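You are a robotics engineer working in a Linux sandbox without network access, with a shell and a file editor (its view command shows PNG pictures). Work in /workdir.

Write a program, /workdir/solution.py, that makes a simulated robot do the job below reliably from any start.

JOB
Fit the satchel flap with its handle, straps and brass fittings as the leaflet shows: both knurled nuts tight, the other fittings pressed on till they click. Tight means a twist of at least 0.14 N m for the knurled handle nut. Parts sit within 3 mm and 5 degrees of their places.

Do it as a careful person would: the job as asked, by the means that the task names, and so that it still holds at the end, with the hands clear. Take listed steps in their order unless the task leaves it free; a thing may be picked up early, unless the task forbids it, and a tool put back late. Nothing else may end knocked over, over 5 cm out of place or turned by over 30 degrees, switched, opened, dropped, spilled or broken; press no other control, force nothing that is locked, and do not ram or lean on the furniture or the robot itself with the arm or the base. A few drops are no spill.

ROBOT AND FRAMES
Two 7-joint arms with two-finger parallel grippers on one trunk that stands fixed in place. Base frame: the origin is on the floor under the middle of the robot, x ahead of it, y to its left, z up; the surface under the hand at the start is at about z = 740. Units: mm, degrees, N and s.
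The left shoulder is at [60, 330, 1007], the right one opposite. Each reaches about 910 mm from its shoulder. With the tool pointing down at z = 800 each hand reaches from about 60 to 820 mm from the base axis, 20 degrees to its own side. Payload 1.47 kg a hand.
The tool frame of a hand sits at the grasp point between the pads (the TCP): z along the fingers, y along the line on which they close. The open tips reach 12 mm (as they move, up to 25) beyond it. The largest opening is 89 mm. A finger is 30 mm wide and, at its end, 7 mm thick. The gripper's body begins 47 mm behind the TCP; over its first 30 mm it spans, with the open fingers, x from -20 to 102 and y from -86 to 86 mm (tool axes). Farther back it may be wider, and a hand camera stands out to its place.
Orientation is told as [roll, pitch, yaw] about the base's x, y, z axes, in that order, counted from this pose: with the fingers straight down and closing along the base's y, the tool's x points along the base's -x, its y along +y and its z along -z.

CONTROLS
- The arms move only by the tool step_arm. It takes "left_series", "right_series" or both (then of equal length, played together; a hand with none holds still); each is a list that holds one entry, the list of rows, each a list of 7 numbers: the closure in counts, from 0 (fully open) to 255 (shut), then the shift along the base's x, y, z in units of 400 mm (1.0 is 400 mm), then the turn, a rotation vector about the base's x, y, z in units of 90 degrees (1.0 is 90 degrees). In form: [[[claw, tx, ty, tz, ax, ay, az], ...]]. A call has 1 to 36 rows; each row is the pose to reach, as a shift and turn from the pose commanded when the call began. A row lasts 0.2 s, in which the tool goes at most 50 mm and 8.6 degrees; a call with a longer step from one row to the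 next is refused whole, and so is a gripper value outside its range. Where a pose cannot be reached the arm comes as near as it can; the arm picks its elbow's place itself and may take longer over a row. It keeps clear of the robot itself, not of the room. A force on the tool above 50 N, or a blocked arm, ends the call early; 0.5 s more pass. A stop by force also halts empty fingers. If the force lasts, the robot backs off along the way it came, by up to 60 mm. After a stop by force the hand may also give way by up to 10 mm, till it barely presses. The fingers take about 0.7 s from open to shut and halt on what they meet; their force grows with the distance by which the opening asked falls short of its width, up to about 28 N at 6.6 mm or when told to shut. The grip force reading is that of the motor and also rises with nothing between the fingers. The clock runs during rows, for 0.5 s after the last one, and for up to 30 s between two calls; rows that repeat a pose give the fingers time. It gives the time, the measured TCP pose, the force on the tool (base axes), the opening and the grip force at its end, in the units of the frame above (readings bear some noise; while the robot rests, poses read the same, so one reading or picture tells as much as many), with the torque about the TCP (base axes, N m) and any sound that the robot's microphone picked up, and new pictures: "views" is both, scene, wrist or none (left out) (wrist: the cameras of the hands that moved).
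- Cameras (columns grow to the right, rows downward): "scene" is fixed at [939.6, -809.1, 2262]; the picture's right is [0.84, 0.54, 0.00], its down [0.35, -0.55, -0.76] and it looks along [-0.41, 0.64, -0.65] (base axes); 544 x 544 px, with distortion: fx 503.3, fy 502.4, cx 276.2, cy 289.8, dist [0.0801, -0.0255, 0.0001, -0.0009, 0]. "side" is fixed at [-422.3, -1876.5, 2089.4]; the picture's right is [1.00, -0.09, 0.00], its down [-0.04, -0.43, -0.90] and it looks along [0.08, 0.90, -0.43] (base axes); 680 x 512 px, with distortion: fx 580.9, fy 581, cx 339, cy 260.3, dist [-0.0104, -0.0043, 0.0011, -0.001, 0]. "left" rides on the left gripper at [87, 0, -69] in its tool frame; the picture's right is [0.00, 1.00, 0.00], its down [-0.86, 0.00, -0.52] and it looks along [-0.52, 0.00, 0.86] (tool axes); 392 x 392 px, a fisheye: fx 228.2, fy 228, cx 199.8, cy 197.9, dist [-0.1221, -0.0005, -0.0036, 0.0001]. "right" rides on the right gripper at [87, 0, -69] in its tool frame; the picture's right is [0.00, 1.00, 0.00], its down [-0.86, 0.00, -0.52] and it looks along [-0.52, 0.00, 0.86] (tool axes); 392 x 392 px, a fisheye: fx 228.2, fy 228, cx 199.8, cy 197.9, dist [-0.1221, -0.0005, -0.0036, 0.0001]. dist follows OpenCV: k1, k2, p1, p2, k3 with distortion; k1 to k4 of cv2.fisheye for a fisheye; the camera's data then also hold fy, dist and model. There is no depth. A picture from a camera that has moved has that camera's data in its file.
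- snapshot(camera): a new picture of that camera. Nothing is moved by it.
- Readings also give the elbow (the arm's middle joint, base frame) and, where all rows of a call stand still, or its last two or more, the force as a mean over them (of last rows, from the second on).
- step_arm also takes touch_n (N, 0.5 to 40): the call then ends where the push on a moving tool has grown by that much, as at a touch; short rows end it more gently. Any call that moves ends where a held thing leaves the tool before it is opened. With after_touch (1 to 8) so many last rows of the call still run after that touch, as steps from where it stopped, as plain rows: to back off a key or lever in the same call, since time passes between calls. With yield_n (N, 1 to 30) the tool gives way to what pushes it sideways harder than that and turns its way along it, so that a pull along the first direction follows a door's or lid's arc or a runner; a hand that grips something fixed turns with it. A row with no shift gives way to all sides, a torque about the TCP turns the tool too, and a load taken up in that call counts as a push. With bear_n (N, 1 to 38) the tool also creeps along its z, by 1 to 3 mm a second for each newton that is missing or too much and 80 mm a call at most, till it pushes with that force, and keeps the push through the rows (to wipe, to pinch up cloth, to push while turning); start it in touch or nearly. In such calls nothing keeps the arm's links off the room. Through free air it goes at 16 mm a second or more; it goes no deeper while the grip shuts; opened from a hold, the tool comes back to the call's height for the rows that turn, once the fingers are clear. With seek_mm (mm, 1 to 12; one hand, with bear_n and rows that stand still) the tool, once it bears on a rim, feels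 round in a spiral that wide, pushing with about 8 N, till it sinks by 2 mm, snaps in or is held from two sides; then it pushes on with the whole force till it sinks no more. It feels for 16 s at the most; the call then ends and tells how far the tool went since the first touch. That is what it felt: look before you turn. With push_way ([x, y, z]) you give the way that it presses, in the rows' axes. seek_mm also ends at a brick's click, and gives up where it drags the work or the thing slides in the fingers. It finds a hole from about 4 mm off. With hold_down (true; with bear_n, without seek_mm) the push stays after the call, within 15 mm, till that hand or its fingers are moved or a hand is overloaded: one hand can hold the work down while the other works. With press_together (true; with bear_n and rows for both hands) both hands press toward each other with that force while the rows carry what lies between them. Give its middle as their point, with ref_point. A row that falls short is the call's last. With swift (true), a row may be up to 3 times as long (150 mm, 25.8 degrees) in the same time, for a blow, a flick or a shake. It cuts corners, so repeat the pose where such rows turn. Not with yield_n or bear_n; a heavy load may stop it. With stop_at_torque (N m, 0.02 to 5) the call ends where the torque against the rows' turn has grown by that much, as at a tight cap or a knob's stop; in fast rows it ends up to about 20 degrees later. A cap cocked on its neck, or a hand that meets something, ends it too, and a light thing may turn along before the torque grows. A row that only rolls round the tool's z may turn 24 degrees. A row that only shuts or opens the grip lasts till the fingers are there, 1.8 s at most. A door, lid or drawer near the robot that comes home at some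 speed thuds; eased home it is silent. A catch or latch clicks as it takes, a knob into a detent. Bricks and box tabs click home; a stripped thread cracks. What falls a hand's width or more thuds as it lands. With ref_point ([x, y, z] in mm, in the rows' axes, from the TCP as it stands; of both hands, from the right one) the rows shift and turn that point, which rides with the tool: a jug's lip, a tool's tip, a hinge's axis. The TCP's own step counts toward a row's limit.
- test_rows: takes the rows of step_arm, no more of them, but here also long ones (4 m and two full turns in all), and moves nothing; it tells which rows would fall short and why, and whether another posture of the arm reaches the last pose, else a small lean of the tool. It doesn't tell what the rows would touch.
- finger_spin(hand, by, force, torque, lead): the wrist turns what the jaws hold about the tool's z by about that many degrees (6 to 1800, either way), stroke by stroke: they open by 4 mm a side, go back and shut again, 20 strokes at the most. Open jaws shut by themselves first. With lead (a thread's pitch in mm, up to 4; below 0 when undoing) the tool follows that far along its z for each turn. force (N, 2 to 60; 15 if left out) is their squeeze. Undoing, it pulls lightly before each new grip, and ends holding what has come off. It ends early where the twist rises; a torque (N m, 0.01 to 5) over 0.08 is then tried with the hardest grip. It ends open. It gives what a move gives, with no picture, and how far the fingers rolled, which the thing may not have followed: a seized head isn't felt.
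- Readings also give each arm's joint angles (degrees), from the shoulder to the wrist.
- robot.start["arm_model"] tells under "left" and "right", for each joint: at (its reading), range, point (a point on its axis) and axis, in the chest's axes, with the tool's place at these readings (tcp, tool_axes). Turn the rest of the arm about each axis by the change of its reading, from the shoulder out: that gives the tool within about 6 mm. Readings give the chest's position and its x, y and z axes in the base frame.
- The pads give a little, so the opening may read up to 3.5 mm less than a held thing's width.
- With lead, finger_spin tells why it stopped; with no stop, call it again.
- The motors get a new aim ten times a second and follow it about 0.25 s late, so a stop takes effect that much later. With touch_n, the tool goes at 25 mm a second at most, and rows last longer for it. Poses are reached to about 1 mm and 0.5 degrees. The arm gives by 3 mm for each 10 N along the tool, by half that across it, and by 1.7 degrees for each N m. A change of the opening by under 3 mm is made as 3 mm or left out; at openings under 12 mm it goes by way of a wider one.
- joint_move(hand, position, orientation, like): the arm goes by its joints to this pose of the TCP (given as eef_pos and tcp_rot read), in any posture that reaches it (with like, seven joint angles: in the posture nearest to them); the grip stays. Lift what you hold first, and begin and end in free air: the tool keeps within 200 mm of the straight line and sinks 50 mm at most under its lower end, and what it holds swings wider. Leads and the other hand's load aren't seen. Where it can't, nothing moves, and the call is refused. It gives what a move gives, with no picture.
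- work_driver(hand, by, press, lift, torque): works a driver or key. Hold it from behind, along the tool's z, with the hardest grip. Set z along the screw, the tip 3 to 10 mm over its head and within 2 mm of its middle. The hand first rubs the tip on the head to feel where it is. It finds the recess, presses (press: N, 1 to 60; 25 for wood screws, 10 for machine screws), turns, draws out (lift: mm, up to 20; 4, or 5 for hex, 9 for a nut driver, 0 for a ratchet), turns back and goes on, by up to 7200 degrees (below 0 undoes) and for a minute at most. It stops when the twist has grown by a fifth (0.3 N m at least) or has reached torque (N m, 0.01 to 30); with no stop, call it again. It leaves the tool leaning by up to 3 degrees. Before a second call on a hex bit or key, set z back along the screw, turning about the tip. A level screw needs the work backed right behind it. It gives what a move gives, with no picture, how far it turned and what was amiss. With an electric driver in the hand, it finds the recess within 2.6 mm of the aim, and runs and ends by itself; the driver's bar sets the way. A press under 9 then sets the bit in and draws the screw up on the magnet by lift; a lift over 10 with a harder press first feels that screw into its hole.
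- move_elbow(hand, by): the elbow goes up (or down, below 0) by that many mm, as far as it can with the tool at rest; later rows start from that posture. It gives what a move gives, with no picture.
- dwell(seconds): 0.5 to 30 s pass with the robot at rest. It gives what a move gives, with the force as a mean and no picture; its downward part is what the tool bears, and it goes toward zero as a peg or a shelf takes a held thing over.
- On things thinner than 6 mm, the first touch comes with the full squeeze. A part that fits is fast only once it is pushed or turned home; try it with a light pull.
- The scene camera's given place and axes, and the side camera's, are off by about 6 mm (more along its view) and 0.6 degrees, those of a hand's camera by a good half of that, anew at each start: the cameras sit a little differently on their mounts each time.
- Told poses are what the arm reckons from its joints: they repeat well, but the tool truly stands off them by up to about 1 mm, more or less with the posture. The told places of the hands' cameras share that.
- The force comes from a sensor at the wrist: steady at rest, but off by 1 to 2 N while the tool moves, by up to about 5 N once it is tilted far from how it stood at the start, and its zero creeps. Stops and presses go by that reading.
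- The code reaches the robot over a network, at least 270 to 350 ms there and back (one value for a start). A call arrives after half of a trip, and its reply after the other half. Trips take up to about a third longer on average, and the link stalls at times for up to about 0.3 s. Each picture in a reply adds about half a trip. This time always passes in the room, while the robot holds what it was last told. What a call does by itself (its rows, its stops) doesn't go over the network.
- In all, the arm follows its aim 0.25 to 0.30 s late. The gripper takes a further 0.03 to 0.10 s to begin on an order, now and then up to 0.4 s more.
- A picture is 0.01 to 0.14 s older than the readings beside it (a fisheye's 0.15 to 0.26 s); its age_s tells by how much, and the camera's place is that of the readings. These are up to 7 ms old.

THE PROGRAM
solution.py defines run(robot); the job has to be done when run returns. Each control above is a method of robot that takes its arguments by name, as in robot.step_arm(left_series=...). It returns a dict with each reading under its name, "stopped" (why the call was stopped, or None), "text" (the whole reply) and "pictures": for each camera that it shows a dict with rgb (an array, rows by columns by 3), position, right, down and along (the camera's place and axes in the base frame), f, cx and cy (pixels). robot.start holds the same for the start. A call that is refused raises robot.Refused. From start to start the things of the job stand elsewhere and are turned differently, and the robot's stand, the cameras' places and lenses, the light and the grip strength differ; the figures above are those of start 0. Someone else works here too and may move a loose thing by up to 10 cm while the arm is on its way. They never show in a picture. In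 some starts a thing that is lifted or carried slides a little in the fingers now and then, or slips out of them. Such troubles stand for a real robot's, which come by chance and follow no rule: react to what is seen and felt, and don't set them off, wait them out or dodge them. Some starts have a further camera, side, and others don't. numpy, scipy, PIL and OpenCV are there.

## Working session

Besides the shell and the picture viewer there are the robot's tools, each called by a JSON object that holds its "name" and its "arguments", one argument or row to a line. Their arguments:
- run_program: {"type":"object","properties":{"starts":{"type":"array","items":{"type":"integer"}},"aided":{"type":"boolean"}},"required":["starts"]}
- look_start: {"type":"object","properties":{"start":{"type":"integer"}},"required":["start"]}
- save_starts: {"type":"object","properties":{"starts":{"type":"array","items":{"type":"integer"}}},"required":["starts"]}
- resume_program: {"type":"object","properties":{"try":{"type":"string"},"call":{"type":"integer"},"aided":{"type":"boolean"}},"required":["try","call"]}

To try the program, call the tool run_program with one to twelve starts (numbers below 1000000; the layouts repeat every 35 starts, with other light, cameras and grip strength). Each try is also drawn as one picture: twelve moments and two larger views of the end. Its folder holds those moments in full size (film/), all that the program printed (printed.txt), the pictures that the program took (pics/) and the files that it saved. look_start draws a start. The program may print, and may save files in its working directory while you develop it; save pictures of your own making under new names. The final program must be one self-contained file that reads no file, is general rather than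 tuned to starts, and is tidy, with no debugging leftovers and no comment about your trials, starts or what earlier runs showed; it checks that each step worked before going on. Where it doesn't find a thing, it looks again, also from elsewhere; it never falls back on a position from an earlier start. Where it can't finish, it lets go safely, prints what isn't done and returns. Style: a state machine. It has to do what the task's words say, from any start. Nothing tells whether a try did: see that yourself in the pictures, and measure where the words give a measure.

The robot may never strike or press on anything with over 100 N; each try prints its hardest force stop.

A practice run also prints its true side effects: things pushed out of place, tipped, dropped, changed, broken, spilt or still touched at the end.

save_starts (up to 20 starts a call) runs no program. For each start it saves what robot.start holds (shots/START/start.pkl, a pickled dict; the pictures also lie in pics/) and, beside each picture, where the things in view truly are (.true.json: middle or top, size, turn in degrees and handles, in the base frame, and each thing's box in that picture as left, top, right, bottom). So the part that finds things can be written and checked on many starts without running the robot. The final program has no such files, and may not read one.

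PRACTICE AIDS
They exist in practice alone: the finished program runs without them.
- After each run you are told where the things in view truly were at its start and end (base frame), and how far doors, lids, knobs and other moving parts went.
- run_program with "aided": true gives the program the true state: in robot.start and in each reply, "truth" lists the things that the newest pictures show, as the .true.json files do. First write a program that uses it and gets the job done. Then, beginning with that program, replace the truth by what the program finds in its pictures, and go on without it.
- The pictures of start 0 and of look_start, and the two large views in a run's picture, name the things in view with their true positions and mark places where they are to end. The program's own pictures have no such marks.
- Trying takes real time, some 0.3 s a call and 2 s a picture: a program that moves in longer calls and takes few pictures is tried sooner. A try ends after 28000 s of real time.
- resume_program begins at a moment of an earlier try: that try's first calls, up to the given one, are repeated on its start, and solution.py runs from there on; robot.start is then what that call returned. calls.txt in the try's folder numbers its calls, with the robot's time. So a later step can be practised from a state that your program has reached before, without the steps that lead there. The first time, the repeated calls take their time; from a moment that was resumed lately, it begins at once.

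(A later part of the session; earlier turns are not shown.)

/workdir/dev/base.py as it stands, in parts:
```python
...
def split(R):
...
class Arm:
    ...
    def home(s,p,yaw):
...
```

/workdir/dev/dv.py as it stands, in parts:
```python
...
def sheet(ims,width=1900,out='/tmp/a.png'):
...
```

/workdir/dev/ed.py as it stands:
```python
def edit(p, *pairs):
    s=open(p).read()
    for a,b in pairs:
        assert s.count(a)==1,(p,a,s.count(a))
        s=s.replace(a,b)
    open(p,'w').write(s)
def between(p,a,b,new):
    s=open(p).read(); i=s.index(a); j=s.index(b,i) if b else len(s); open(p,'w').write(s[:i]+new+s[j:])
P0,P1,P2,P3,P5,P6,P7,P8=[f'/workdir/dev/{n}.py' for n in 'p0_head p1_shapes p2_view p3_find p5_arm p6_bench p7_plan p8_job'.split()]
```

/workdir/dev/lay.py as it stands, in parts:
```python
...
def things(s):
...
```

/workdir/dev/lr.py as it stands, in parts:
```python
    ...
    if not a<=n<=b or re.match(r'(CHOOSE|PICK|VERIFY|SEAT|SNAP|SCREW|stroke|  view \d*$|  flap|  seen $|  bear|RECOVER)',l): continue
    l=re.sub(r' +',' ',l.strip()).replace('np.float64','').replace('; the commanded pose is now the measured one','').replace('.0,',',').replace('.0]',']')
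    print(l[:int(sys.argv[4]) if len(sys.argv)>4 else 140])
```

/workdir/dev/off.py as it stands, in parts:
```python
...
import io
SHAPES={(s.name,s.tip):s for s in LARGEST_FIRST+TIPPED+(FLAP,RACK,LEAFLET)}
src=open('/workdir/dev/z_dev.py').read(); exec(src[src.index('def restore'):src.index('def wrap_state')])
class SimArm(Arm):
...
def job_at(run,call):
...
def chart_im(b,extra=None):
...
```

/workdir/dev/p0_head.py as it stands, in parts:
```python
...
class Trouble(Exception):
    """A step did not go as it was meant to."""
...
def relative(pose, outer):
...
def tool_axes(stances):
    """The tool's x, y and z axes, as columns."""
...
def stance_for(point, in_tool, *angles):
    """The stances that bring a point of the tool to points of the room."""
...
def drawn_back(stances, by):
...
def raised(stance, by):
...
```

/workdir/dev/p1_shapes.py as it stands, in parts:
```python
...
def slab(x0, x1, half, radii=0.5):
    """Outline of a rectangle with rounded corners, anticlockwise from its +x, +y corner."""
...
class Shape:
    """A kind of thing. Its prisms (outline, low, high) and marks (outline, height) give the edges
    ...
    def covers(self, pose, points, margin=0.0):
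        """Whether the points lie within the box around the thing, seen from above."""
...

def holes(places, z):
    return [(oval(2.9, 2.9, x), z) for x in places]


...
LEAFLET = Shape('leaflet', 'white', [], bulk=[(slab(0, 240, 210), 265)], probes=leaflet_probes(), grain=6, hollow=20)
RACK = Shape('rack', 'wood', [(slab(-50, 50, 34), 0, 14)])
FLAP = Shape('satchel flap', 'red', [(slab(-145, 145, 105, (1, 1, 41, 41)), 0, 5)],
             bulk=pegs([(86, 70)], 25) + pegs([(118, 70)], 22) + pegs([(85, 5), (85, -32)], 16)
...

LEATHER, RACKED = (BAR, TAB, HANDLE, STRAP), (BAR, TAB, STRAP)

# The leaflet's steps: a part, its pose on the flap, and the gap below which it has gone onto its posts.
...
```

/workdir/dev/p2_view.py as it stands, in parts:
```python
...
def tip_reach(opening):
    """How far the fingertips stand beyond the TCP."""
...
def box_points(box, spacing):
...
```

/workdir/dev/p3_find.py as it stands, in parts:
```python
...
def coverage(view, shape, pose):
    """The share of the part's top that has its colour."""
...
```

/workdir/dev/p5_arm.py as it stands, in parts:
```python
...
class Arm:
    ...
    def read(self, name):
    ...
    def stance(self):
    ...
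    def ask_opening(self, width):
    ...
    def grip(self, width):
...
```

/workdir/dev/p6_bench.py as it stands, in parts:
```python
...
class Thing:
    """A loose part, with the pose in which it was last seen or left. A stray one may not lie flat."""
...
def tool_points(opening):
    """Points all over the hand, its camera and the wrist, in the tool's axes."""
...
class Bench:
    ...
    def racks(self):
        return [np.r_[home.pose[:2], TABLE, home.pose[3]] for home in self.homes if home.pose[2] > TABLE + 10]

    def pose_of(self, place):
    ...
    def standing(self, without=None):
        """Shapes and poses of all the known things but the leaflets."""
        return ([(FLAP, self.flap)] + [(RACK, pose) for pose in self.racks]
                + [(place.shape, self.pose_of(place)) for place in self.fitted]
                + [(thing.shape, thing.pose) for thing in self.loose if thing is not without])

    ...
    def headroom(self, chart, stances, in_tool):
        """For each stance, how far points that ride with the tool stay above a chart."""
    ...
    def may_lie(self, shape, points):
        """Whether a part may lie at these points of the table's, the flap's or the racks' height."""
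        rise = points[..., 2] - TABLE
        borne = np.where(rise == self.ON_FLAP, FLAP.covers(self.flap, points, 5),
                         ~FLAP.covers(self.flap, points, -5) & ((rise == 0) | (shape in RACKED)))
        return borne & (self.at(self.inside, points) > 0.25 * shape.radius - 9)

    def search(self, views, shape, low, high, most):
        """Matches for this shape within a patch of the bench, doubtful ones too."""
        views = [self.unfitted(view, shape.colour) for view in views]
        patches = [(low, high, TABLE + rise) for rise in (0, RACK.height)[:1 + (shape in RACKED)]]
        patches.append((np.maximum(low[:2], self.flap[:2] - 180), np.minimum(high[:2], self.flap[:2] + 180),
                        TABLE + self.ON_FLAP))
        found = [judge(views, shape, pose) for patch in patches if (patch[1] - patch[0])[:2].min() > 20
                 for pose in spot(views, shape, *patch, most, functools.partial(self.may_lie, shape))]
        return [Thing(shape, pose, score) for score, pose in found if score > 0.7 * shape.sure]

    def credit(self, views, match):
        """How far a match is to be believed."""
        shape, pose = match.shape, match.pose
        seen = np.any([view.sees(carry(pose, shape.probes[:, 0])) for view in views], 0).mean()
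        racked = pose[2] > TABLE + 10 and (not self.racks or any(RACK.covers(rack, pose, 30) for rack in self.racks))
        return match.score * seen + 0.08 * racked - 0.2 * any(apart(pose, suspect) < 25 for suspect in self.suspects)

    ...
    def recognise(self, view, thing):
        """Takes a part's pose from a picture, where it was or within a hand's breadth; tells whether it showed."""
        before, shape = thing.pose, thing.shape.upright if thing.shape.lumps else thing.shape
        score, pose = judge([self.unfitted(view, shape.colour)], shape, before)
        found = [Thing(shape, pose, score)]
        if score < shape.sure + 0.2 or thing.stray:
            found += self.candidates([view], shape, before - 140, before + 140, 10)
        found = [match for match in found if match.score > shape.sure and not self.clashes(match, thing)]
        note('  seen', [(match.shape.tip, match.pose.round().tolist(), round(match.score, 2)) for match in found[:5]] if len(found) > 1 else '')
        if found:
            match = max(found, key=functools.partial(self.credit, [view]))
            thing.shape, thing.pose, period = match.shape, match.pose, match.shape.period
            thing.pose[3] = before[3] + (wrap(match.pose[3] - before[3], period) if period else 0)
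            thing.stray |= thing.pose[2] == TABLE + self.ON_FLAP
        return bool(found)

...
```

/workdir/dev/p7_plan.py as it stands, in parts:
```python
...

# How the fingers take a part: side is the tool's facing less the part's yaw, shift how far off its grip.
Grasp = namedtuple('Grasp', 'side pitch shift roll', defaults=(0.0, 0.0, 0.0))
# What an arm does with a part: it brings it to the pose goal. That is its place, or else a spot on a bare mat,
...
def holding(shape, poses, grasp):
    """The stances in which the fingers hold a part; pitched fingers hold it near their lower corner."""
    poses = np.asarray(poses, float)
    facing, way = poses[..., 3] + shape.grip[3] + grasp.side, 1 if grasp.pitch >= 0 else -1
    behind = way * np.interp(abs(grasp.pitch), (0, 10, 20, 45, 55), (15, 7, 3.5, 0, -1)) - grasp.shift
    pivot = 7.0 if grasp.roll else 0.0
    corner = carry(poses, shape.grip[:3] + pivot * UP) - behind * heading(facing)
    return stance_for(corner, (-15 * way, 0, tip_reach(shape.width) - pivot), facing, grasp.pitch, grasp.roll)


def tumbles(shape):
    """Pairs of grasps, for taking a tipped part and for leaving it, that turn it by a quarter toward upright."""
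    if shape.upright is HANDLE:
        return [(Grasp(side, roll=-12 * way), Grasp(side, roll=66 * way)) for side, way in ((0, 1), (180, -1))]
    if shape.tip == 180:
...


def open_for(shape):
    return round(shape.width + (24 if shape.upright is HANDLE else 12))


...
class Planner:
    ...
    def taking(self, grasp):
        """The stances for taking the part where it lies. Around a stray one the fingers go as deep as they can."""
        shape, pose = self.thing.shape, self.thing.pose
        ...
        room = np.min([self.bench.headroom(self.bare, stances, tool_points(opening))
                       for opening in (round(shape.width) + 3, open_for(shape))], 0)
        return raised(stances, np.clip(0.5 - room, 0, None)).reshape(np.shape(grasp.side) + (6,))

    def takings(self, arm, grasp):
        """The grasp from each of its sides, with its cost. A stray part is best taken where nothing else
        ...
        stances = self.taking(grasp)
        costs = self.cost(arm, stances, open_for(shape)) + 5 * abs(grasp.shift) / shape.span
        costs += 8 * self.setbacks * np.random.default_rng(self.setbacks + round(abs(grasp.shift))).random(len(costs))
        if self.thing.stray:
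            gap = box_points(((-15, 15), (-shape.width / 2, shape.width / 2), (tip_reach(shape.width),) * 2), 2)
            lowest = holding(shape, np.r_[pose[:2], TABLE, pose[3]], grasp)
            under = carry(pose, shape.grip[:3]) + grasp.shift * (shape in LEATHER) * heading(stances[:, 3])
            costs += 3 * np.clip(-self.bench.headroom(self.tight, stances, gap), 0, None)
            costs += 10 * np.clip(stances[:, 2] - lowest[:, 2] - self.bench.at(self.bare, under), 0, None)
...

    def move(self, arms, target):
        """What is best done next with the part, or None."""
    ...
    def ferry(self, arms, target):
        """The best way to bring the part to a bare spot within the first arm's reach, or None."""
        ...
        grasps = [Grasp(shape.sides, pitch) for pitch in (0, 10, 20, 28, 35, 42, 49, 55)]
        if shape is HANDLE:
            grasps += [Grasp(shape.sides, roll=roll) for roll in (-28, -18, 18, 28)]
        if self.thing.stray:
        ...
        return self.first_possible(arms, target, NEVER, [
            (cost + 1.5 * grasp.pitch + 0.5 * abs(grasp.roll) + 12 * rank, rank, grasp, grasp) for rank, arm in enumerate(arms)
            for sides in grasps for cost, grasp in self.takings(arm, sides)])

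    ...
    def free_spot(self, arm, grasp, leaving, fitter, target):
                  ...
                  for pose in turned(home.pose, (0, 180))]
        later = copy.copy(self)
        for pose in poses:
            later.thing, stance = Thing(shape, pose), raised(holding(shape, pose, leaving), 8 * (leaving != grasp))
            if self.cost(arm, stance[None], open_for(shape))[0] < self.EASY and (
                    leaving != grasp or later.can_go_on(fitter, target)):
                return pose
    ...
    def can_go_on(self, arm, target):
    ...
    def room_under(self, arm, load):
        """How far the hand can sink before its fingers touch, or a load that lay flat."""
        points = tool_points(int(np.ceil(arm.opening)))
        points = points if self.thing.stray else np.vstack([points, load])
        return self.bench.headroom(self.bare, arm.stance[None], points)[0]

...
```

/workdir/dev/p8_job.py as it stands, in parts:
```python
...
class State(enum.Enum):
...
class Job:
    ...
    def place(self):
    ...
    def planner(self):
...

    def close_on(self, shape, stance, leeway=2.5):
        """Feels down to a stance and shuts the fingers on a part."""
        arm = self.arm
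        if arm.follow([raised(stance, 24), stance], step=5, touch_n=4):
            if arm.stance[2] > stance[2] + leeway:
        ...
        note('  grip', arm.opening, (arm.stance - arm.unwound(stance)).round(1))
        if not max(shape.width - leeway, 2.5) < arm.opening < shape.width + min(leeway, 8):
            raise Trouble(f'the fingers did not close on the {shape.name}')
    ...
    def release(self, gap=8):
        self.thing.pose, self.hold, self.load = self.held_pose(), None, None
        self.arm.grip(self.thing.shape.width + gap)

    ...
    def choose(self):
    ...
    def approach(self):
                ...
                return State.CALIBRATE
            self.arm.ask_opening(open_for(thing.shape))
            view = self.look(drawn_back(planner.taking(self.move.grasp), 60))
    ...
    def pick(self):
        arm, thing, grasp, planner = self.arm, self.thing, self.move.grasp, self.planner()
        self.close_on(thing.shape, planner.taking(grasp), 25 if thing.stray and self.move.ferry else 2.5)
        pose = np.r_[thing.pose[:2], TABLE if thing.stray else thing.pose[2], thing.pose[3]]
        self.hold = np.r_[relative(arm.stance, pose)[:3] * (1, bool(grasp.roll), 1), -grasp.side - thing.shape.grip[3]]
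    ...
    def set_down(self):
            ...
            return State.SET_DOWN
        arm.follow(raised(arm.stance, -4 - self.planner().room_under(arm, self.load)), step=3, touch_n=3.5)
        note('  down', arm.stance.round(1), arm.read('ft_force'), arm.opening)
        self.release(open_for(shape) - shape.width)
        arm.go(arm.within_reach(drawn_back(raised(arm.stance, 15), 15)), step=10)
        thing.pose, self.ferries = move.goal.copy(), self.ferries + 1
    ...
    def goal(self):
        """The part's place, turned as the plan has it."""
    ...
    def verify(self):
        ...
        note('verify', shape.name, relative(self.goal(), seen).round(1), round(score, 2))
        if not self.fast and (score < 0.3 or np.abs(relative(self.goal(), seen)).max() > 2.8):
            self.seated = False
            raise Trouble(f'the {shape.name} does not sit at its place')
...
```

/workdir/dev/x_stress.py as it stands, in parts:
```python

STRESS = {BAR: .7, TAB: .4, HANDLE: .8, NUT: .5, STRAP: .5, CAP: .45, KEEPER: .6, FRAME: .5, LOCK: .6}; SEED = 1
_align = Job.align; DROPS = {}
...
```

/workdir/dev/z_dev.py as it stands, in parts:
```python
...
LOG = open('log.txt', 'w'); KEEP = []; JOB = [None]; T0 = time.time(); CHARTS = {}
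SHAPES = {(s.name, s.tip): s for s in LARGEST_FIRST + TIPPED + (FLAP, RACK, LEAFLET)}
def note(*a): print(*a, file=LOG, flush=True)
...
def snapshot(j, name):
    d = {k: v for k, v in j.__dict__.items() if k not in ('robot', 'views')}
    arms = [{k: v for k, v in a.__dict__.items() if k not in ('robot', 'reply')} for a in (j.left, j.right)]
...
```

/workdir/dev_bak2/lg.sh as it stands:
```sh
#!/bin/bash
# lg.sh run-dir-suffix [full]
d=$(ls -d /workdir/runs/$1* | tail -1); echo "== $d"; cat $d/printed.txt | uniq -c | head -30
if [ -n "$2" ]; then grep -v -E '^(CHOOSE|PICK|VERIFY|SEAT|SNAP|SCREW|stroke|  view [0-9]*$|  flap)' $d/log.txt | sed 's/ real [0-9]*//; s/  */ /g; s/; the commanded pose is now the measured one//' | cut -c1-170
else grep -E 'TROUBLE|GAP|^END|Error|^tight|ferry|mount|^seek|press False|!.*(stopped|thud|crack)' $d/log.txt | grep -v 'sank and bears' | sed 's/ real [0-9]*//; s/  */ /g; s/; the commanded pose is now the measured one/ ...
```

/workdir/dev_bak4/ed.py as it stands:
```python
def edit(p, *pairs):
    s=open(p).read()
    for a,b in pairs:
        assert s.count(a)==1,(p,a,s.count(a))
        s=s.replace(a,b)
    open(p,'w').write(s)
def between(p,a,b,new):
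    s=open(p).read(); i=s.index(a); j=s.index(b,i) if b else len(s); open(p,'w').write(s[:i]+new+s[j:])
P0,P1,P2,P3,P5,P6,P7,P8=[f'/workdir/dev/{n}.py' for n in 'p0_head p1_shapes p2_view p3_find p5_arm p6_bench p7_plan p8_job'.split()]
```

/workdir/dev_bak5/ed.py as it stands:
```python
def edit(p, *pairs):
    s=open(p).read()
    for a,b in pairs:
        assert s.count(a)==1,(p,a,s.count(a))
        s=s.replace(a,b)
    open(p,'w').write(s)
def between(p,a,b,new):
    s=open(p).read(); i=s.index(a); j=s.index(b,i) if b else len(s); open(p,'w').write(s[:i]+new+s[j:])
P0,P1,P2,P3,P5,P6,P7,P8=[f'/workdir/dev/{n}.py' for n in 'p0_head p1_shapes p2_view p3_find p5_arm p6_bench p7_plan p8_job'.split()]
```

```bash
cd /workdir && cat > /tmp/e1.py <<'E'
exec(open('/workdir/dev/ed.py').read())
edit(P1,('''RACK = Shape('rack', 'wood', [(slab(-50, 50, 34), 0, 14)])
''',''),
('''def holes(places, z):''','''def rack(start, end, half):
    """A shallow tray with a rail at either end, across which strips lie."""
    rails = [(slab(x, x + 8, half), 0, RACK_HEIGHT) for x in (start, end - 8)]
    return Shape('rack', 'wood', rails, bulk=[(slab(start, end, half), 3)])


def holes(places, z):'''),
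('''LEATHER, RACKED = (BAR, TAB, HANDLE, STRAP), (BAR, TAB, STRAP)
''','''LEATHER, RACKED, RACK_HEIGHT = (BAR, TAB, HANDLE, STRAP), (BAR, TAB, STRAP), 14
RACKS = {rack(-49, 49, 85): (BAR, STRAP), rack(-26, 22, 50): (TAB,)}
'''))
edit(P6,('''        return [np.r_[home.pose[:2], TABLE, home.pose[3]] for home in self.homes if home.pose[2] > TABLE + 10]
''','''        """Shapes and poses of the racks, told from the strips that first lay on them."""
        loads = {shape: [home.pose for home in self.homes if home.shape in strips and home.pose[2] > TABLE + 10]
                 for shape, strips in RACKS.items()}
        return [(shape, np.r_[np.mean(poses, 0)[:2], TABLE, poses[0][3]]) for shape, poses in loads.items() if poses]
'''),
('''[(FLAP, self.flap)] + [(RACK, pose) for pose in self.racks]
                + [(place.shape''','''[(FLAP, self.flap)] + self.racks + [(place.shape'''),
('''        rise = points[..., 2] - TABLE
        borne = np.where(rise == self.ON_FLAP, FLAP.covers(self.flap, points, 5),
                         ~FLAP.covers(self.flap, points, -5) & ((rise == 0) | (shape in RACKED)))
''','''        rise = points[..., 2] - TABLE
        racked = not self.homes or np.any([rack.covers(pose, points, 12) for rack, pose in self.racks], 0)
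        borne = np.where(rise == self.ON_FLAP, FLAP.covers(self.flap, points, 5),
                         ~FLAP.covers(self.flap, points, -5) & ((rise == 0) | (rise == RACK_HEIGHT) & racked))
'''),
("(0, RACK.height)","(0, RACK_HEIGHT)"),
('''        racked = pose[2] > TABLE + 10 and (not self.racks or any(RACK.covers(rack, pose, 30) for rack in self.racks))
''','''        racked = pose[2] > TABLE + 10 and (not self.homes or any(rack.covers(at, pose) for rack, at in self.racks))
'''),
('''        found = [Thing(shape, pose, score)]
''','''        found = [Thing(shape, pose, score)] if self.may_lie(shape, before[:3]) or not thing.stray else []
'''))
edit(P7,('''# How the fingers take a part: side is the tool's facing less the part's yaw, shift how far off its grip.
Grasp = namedtuple('Grasp', 'side pitch shift roll', defaults=(0.0, 0.0, 0.0))''',
'''# How the fingers take a part: side is the tool's facing less the part's yaw, shift how far off its grip,
# and wider by how much it is wider between them than at its grip.
Grasp = namedtuple('Grasp', 'side pitch shift roll wider', defaults=(0.0,) * 5)'''),
('''    return stance_for(corner, (-15 * way, 0, tip_reach(shape.width) - pivot), facing, grasp.pitch, grasp.roll)''',
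'''    in_tool = (-15 * way, 0, tip_reach(shape.width + grasp.wider) - pivot)
    return stance_for(corner, in_tool, facing, grasp.pitch, grasp.roll)'''),
("roll=66 * way","roll=70 * way"),
('''def open_for(shape):
    return round(shape.width + (24''','''def open_for(shape, grasp=Grasp()):
    return round(shape.width + grasp.wider + (24'''),
('''for opening in (round(shape.width) + 3, open_for(shape))], 0)''','''for opening in (round(shape.width + grasp.wider) + 3, open_for(shape, grasp))], 0)'''),
('''    def takings(self, arm, grasp):''','''    def room_between(self, stances, width):
        """How far the space between the fingertips stays above other things."""
        gap = box_points(((-15, 15), (-width / 2, width / 2), (tip_reach(width),) * 2), 2)
        return self.bench.headroom(self.tight, stances, gap)

    def takings(self, arm, grasp):'''),
("costs = self.cost(arm, stances, open_for(shape)) + 5 *","costs = self.cost(arm, stances, open_for(shape, grasp)) + 5 *"),
('''            gap = box_points(((-15, 15), (-shape.width / 2, shape.width / 2), (tip_reach(shape.width),) * 2), 2)
''',''),
("np.clip(-self.bench.headroom(self.tight, stances, gap), 0, None)","np.clip(-self.room_between(stances, shape.width + grasp.wider), 0, None)"),
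('''        if shape is HANDLE:
            grasps +=''','''        if shape in (KEEPER, FRAME, LOCK):
            wider = np.ptp(shape.corners[:, 0]) - shape.width
            grasps += [grasp._replace(side=shape.sides + 90, wider=wider) for grasp in grasps]
        if shape is HANDLE:
            grasps +='''),
('''            (cost + 1.5 * grasp.pitch + 0.5 * abs(grasp.roll) + 12 * rank, rank, grasp, grasp) for rank, arm in enumerate(arms)
            for sides in grasps for cost, grasp in self.takings(arm, sides)])''',
'''            (cost + 1.5 * grasp.pitch + 0.5 * abs(grasp.roll) + 25 * bool(grasp.wider) + 12 * rank, rank, grasp, grasp)
            for rank, arm in enumerate(arms) for sides in grasps for cost, grasp in self.takings(arm, sides)])'''),
('''        later = copy.copy(self)
        for pose in poses:
            later.thing, stance = Thing(shape, pose), raised(holding(shape, pose, leaving), 8 * (leaving != grasp))
            if self.cost(arm, stance[None], open_for(shape))[0] < self.EASY and (
                    leaving != grasp or later.can_go_on(fitter, target)):''',
'''        later, opening = copy.copy(self), open_for(shape, grasp)
        for pose in poses:
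            later.thing, stance = Thing(shape, pose), holding(shape, pose, leaving)
            if leaving != grasp:
                stance[2] = pose[2] + 10 - (tool_points(opening) @ tool_axes(stance)[2]).min()
            if self.cost(arm, stance[None], opening)[0] < self.EASY and (
                    leaving != grasp or later.can_go_on(fitter, target)):'''),
('''        """How far the hand can sink before its fingers touch, or a load that lay flat."""
        points = tool_points(int(np.ceil(arm.opening)))
        points = points if self.thing.stray else np.vstack([points, load])
        return self.bench.headroom(self.bare, arm.stance[None], points)[0]''',
'''        """How far the hand should sink for its fingers to touch, or a load that lay flat.
        Rolled fingers are left room to open."""
        rolled = abs(arm.stance[5]) > 5
        points = tool_points(open_for(self.thing.shape) if rolled else int(np.ceil(arm.opening)))
        points = points if self.thing.stray else np.vstack([points, load])
        return self.bench.headroom(self.bare, arm.stance[None], points)[0] + (0 if rolled else 4)'''))
edit(P8,('''    def close_on(self, shape, stance, leeway=2.5):
        """Feels down to a stance and shuts the fingers on a part."""
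        arm = self.arm
''','''    def close_on(self, shape, stance, leeway=2.5, wider=0.0):
        """Feels down to a stance and shuts the fingers on a part."""
        arm, width = self.arm, shape.width + wider
'''),
("max(shape.width - leeway, 2.5) < arm.opening < shape.width + min(leeway, 8)","max(width - leeway, 2.5) < arm.opening < width + min(leeway, 8)"),
("self.arm.grip(self.thing.shape.width + gap)","self.arm.grip(max(self.thing.shape.width, self.arm.opening) + gap)"),
("self.arm.ask_opening(open_for(thing.shape))","self.arm.ask_opening(open_for(thing.shape, self.move.grasp))"),
('''25 if thing.stray and self.move.ferry else 2.5)
''','''25 if thing.stray and self.move.ferry else 2.5, grasp.wider)
        if arm.opening < thing.shape.width - 2.5 and planner.room_between(arm.stance[None], arm.opening)[0] < -3:
            raise Trouble('the fingers may have closed on a post or a rail')
'''),
("-4 - self.planner().room_under(arm, self.load)","-self.planner().room_under(arm, self.load)"),
("drawn_back(raised(arm.stance, 15), 15)), step=10)","drawn_back(raised(arm.stance, 0 if move.ferry.roll else 10), 36)), step=10)"),
('''        if not self.fast and (score < 0.3 or np.abs(relative(self.goal(), seen)).max() > 2.8):
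''','''        shows = score > 0.3 and coverage(view, shape, seen) > (0.85 if shape is HANDLE else 0.4)
        if not self.fast and not (shows and np.abs(relative(self.goal(), seen)).max() < 2.8):
'''))
s=open('/workdir/dev/off.py').read().replace("(FLAP,RACK,LEAFLET)","(FLAP,LEAFLET)"); open('/workdir/dev/off.py','w').write(s)
s=open('/workdir/dev/z_dev.py').read().replace("(FLAP, RACK, LEAFLET)","(FLAP, LEAFLET)"); open('/workdir/dev/z_dev.py','w').write(s)
E
python3 /tmp/e1.py; grep -n "RACK\b" dev/p*.py; cat > /tmp/o2.py <<'E'
exec(open('/workdir/dev/off.py').read())
for a in sys.argv[1:]:
    run,call=a.split(':'); j=job_at(run,int(call))
    if j.thing is None: j.choose()
    j.setbacks=0; t0=time.time()
    p=j.planner(); t=j.thing; m=p.move((j.left,j.right),j.target)
    print(a,j.now,t.shape.name,t.shape.tip,t.pose,t.stray,p.perched,m and (round(m.cost),m.arm.hand,np.round(m.grasp),m.goal.round(),m.ferry and np.round(m.ferry)),m and p.taking(m.grasp),round(time.time()-t0,1))
im=chart_im(j.bench,p.taken==0)
sheet([cv2.resize(im,None,fx=2,fy=2)])
E
for s in 10 12 14 16; do echo $s; grep -B1 -E 'out of reach' runs/036_start$s/log.txt | grep -m3 APPROACH;  grep -B3 -E 'did not close' runs/036_start$s/log.txt | grep -m2 PICK; done
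```

```text
10
APPROACH call 120 t 322 real 481 rolled handle
APPROACH call 124 t 334 real 501 rolled handle
APPROACH call 128 t 347 real 515 rolled handle
12
APPROACH call 99 t 322 real 500 handle bar
APPROACH call 105 t 336 real 515 handle bar
14
PICK call 91 t 263 real 424 ring tab
PICK call 101 t 285 real 444 ring tab
16
PICK call 167 t 519 real 741 ring tab
PICK call 177 t 540 real 762 ring tab
```

```bash
cd /workdir && python3 /tmp/o2.py 036_start6:628 036_start14:91 036_start16:167 036_start12:99 036_start10:120
```

```text
036_start6:628 recover strap keeper 0 [777.83 -18.56 740.   154.67] False False (90, 'right', array([270.,  35.,   0.,   0.,  34.]), array([597., -85., 740., 180.]), array([270.,  35.,   0.,   0.,  34.])) [776.91 -20.5  771.83 424.67  35.     0.  ] 0.3
036_start14:91 pick ring tab 0 [671.12  59.3  740.    17.57] True True (13, 'left', array([  0.,   0., -21.,   0.,   0.]), array([576.,  55., 740.,   0.]), array([  0.,   0., -21.,   0.,   0.])) [638.7   49.04 765.17  17.57   0.     0.  ] 0.4
036_start16:167 pick ring tab 0 [731.45 117.18 740.    -8.82] True True (62, 'left', array([  0.,   0., -21.,   0.,   0.]), array([648.,  26., 740.,   0.]), array([  0.,   0., -21.,   0.,   0.])) [697.85 122.4  770.03  -8.82   0.     0.  ] 0.3
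036_start12:99 recover handle bar 0 [676.48 -80.25 754.    90.18] True True (16, 'right', array([  0.,   0., -64.,   0.,   0.]), array([371., 306., 740., 100.]), array([  0.,   0., -64.,   0.,   0.])) [ 676.69 -144.53  772.77   90.18    0.      0.  ] 0.4
036_start10:120 recover rolled handle 90 [ 501.    230.92  747.   -263.71] True True (18, 'left', array([180.,   0.,   0.,  12.,   0.]), array([404., 272., 740., 100.]), array([180.,   0.,   0., -70.,   0.])) [479.38 228.54 772.4  -83.71   0.    12.  ] 0.2
```

View /tmp/a.png

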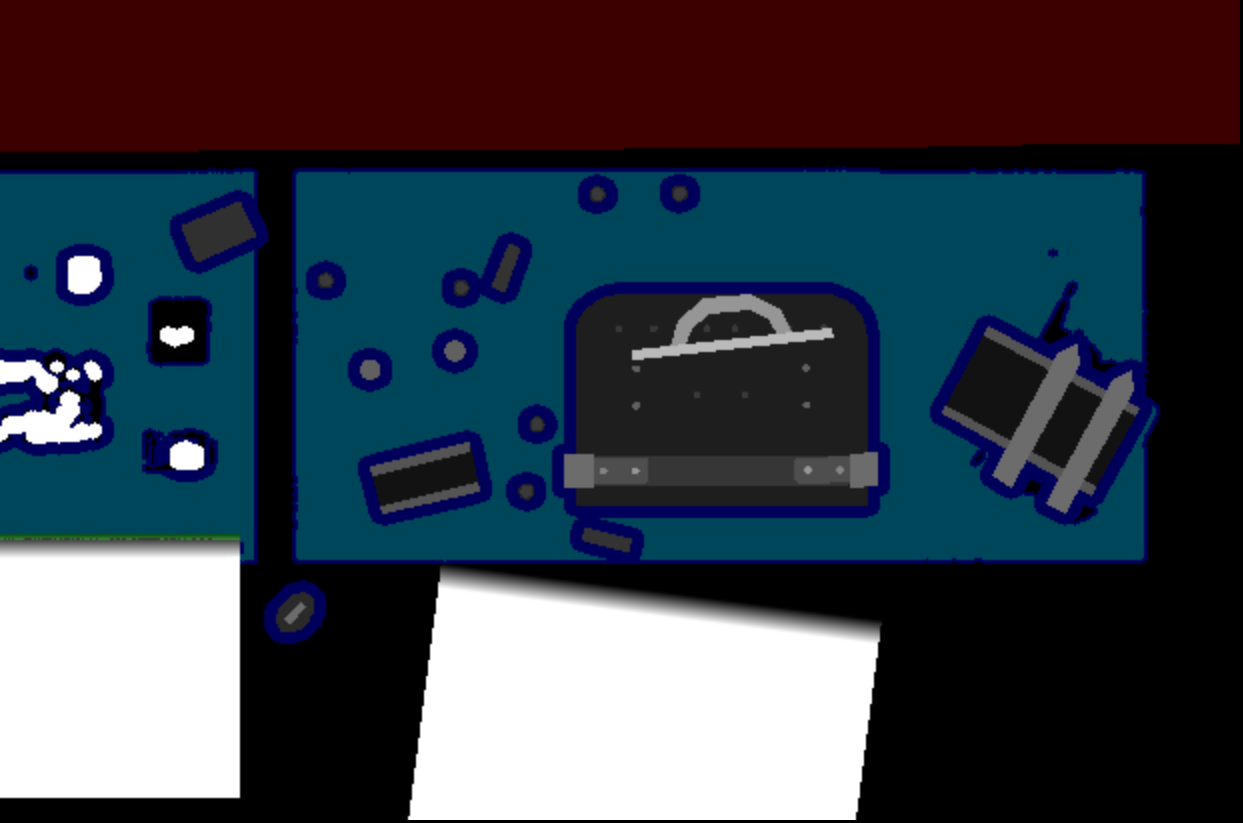

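```bash
cd /workdir && python3 - <<'E'
exec(open('/workdir/dev/ed.py').read())
edit(P8,("width + min(leeway, 8)","width + min(leeway, 10)"))
E
cat dev/mk.sh; cat > dev/x_one.py <<'E'

_choose = Job.choose; FIRST = []
def choose(self):
    FIRST.append(len(self.todo))
    if len(self.todo) < START_TODO: self.todo = []; return State.END
    return _choose(self)
Job.choose = choose
_restore = restore
def restore(j, *a):
    global START_TODO
    r = _restore(j, *a); START_TODO = len(j.todo); j.setbacks = 1
    return r
E
grep -n "call 120 " runs/036_start10/log.txt; dev/mk.sh 036_start10 120 dev/x_one.py
```

```text
#!/bin/bash
# mk.sh [run call [experiment file]]
cd /workdir; cat dev/p[0-9]_*.py dev/z_dev.py > solution.py
[ -n "$1" ] && echo "RESUME = ('$1', $2)" >> solution.py
[ -n "$3" ] && cat $3 >> solution.py
python3 -m py_compile solution.py && rm -rf __pycache__
128:APPROACH call 120 t 322 real 481 rolled handle
130:RECOVER call 120 t 322 real 485 rolled handle
```

{"name": "resume_program", "arguments": {
  "try": "036_start10",
  "call": 120,
  "aided": true
}}

```text
start 10: the program crashed; ended at 322 s after 0 calls; force stops 0; side effects: none; picture: runs/037_start10/film.png
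truly, at the start (base frame, mm): satchel flap middle [579.0, 222.0, 753.0], turned -90.0 degrees; handle bar middle [560.0, 489.0, 756.0], turned -29.0 degrees; pointed strap middle [590.0, 541.0, 756.0], turned -119.0 degrees; pointed strap middle [619.0, 593.0, 756.0], turned -119.0 degrees; ring tab middle [651.0, -47.0, 758.0], turned 15.0 degrees; ring tab middle [666.0, -105.0, 758.0], turned 15.0 degrees; rolled handle middle [441.0, 277.0, 765.0], turned -93.0 degrees; knurled handle nut middle [529.0, -45.0, 748.0], turned 159.0 degrees; strap keeper middle [718.0, 107.0, 744.0], turned 76.0 degrees; knurled handle nut middle [548.0, -130.0, 748.0], turned 8.0 degrees; strap keeper middle [446.0, 7.0, 744.0], turned -21.0 degrees; rivet cap middle [372.0, 180.0, 745.0], turned 70.0 degrees; rivet cap middle [459.0, -174.0, 745.0], turned 88.0 degrees; rivet cap middle [373.0, 97.0, 745.0], turned -167.0 degrees; oval turn lock middle [791.0, -206.0, 749.0], turned -41.0 degrees; name card frame middle [409.0, -282.0, 744.0], turned 113.0 degrees
truly, at the end (base frame, mm): satchel flap middle [579.0, 222.0, 753.0], turned -90.0 degrees; handle bar middle [650.0, 222.0, 747.0], turned -90.0 degrees; pointed strap middle [590.0, 541.0, 756.0], turned -119.0 degrees; pointed strap middle [619.0, 593.0, 756.0], turned -119.0 degrees; ring tab middle [649.0, 107.0, 754.0], turned -90.0 degrees; ring tab middle [650.0, 336.0, 753.0], turned 90.0 degrees; rolled handle middle [498.0, 232.0, 754.0], turned -92.0 degrees; knurled handle nut middle [529.0, -45.0, 748.0], turned 159.0 degrees; strap keeper middle [718.0, 107.0, 744.0], turned 76.0 degrees; knurled handle nut middle [548.0, -130.0, 748.0], turned 8.0 degrees; strap keeper middle [446.0, 7.0, 744.0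], turned -21.0 degrees; rivet cap middle [466.0, -38.0, 745.0], turned 173.0 degrees; rivet cap middle [372.0, 180.0, 745.0], turned 70.0 degrees; rivet cap middle [670.0, 26.0, 745.0], turned -170.0 degrees; rivet cap middle [603.0, 37.0, 745.0], turned 158.0 degrees; rivet cap middle [459.0, -174.0, 745.0], turned 88.0 degrees
Traceback (most recent call last):
  File "solution.py", line 1898, in run
    j.run()
    ~~~~~^^
  File "solution.py", line 1354, in run
    state = getattr(self, state.name.lower())()
  File "solution.py", line 1873, in g
    snapshot(self, name)
    ~~~~~~~~^^^^^^^^^^^^
  File "solution.py", line 1849, in snapshot
    b = io.BytesIO(); Pk(b).dump((name, d, arms)); pickle.dump((j.robot.n, b.getvalue()), open('snaps.pkl', 'ab'))
                      ~~~~~~~~~~^^^^^^^^^^^^^^^^^
AttributeError: Can't get local object 'run.<locals>.<lambda>'
```

```bash
cd /workdir && sed -i "s/if k not in ('robot', 'views')/if k not in ('robot', 'views', 'prepare')/" dev/z_dev.py && dev/mk.sh 036_start10 120 dev/x_one.py
```

```text
(no output)
```

{"name": "resume_program", "arguments": {
  "try": "036_start10",
  "call": 120,
  "aided": true
}}

```text
start 10: the program ran to its end; ended at 413 s after 32 calls; force stops 0; side effects: none; picture: runs/038_start10/film.png
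truly, at the start (base frame, mm): satchel flap middle [579.0, 222.0, 753.0], turned -90.0 degrees; handle bar middle [560.0, 489.0, 756.0], turned -29.0 degrees; pointed strap middle [590.0, 541.0, 756.0], turned -119.0 degrees; pointed strap middle [619.0, 593.0, 756.0], turned -119.0 degrees; ring tab middle [651.0, -47.0, 758.0], turned 15.0 degrees; ring tab middle [666.0, -105.0, 758.0], turned 15.0 degrees; rolled handle middle [441.0, 277.0, 765.0], turned -93.0 degrees; knurled handle nut middle [529.0, -45.0, 748.0], turned 159.0 degrees; strap keeper middle [718.0, 107.0, 744.0], turned 76.0 degrees; knurled handle nut middle [548.0, -130.0, 748.0], turned 8.0 degrees; strap keeper middle [446.0, 7.0, 744.0], turned -21.0 degrees; rivet cap middle [372.0, 180.0, 745.0], turned 70.0 degrees; rivet cap middle [459.0, -174.0, 745.0], turned 88.0 degrees; rivet cap middle [373.0, 97.0, 745.0], turned -167.0 degrees; oval turn lock middle [791.0, -206.0, 749.0], turned -41.0 degrees; name card frame middle [409.0, -282.0, 744.0], turned 113.0 degrees
truly, at the end (base frame, mm): satchel flap middle [583.0, 221.0, 753.0], turned -91.0 degrees; handle bar middle [653.0, 219.0, 747.0], turned -91.0 degrees; pointed strap middle [590.0, 541.0, 756.0], turned -119.0 degrees; pointed strap middle [619.0, 593.0, 756.0], turned -119.0 degrees; ring tab middle [650.0, 105.0, 753.0], turned -91.0 degrees; ring tab middle [656.0, 333.0, 753.0], turned 89.0 degrees; rolled handle middle [653.0, 219.0, 778.0], turned 89.0 degrees; knurled handle nut middle [529.0, -45.0, 748.0], turned 159.0 degrees; strap keeper middle [718.0, 107.0, 744.0], turned 76.0 degrees; knurled handle nut middle [548.0, -130.0, 748.0], turned 8.0 degrees; strap keeper middle [446.0, 7.0, 744.0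], turned -21.0 degrees; rivet cap middle [372.0, 180.0, 745.0], turned 70.0 degrees; rivet cap middle [670.0, 26.0, 745.0], turned -170.0 degrees; rivet cap middle [603.0, 37.0, 745.0], turned 158.0 degrees; rivet cap middle [373.0, 97.0, 745.0], turned -167.0 degrees; oval turn lock middle [791.0, -206.0, 749.0], turned -41.0 degrees
```

```bash
cd /workdir && dev/lg.sh 038 full | sed 's/np.float64//g'
```

```text
== /workdir/runs/038_start10
RECOVER call 120 t 0 rolled handle
SEARCH call 122 t 325 rolled handle
 view 0 true [-3. 1.1] z 739.0 747.0 yaw -92.0 96.3 tilt 97
 seen [(90, [502.0, 234.0, 747.0, -266.0], (0.37)), (90, [499.0, 238.0, 747.0, 79.0], (0.37))]
APPROACH call 124 t 328 rolled handle
 view 1 true [-3.7 -1.8] z 739.0 747.0 yaw -92.0 94.0 tilt 97
 seen [(90, [498.0, 230.0, 747.0, -269.0], (0.4)), (90, [497.0, 233.0, 747.0, 85.0], (0.42))]
 view 2 true [0.4 2. ] z 739.0 747.0 yaw -92.0 91.3 tilt 97
 seen [(90, [497.0, 231.0, 747.0, -270.0], (0.42)), (90, [497.0, 231.0, 747.0, 90.0], (0.42))]
 move 21 left 180.0 0.0 0.0 12.0 0.0 ferry0.0 tip90 [404. 300. 740. 100.] [ 497.1 231.1 747. -270.4] J [23. -2. -8.]
 grip 13.9 [-0.2 0.1 -0.4 0.2 0.2 -0. ]
SET_DOWN call 130 t 354 rolled handle
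 down [403.1 298.9 789.6 -78.2 -2. -70. ] [-0.8 0.8 1.6] 13.9
SEARCH call 136 t 367 rolled handle
 view 3 true [-7.2 -0.6] z 738.0 740.0 yaw -81.0 100.0 tilt 0
 seen [(0, [397.0, 300.0, 740.0, 99.0], (0.52)), (0, [370.0, 441.0, 740.0, 102.0], (0.34)), (90, [380.0, 292.0, 740.0, 114.0], (0.4))]
APPROACH call 138 t 373 rolled handle
 GAP 140 5 [16.0, -16.0, -11.0] [401.0, 299.0, 868.0]
 view 4 true [ 0.4 -0.8] z 738.0 740.0 yaw -81.0 99.1 tilt 0
 seen [(0, [397.0, 300.0, 740.0, 99.0], (0.51)), (0, [397.0, 300.0, 740.0, 99.0], (0.51)), (0, [374.0, 443.0, 740.0, 99.0], (0.28))]
 move 13 left 0.0 0.0 0.0 0.0 0.0 [649. 222. 753. 270.] [396.6 299.7 740. 99. ] J [ 18. -16. -13.]
 GAP 141 6 [18.0, -15.0, -13.0] [397.0, 299.0, 855.0]
 grip 13.9 [ 0.5 -0.2 0.4 0. -0. -0.1]
ALIGN call 142 t 390 rolled handle
 view 5 true [ 0.6 -1.1] z 774.0 775.8 yaw 90.0 -89.7 tilt 1
held rolled handle [-0.11 0.74 0. -0.23] 0.46
lower [ 0.5 -0.1 -0.1 -0.1 0. -0.1] [-0.2 0.2 3. ]
 view 6 true [-0.2 -0.7] z 751.0 752.9 yaw 89.0 -91.2 tilt 0
verify rolled handle [-0.6 -0.1 0. 0.2] 0.49
END 152 412.9 89 todo 0 cpu 24 MB 197
```

```bash
cd /workdir && sed -i 's/SEED = 1/SEED = 2/' dev/x_stress.py && dev/mk.sh none 0 dev/x_stress.py
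```

```text
(no output)
```

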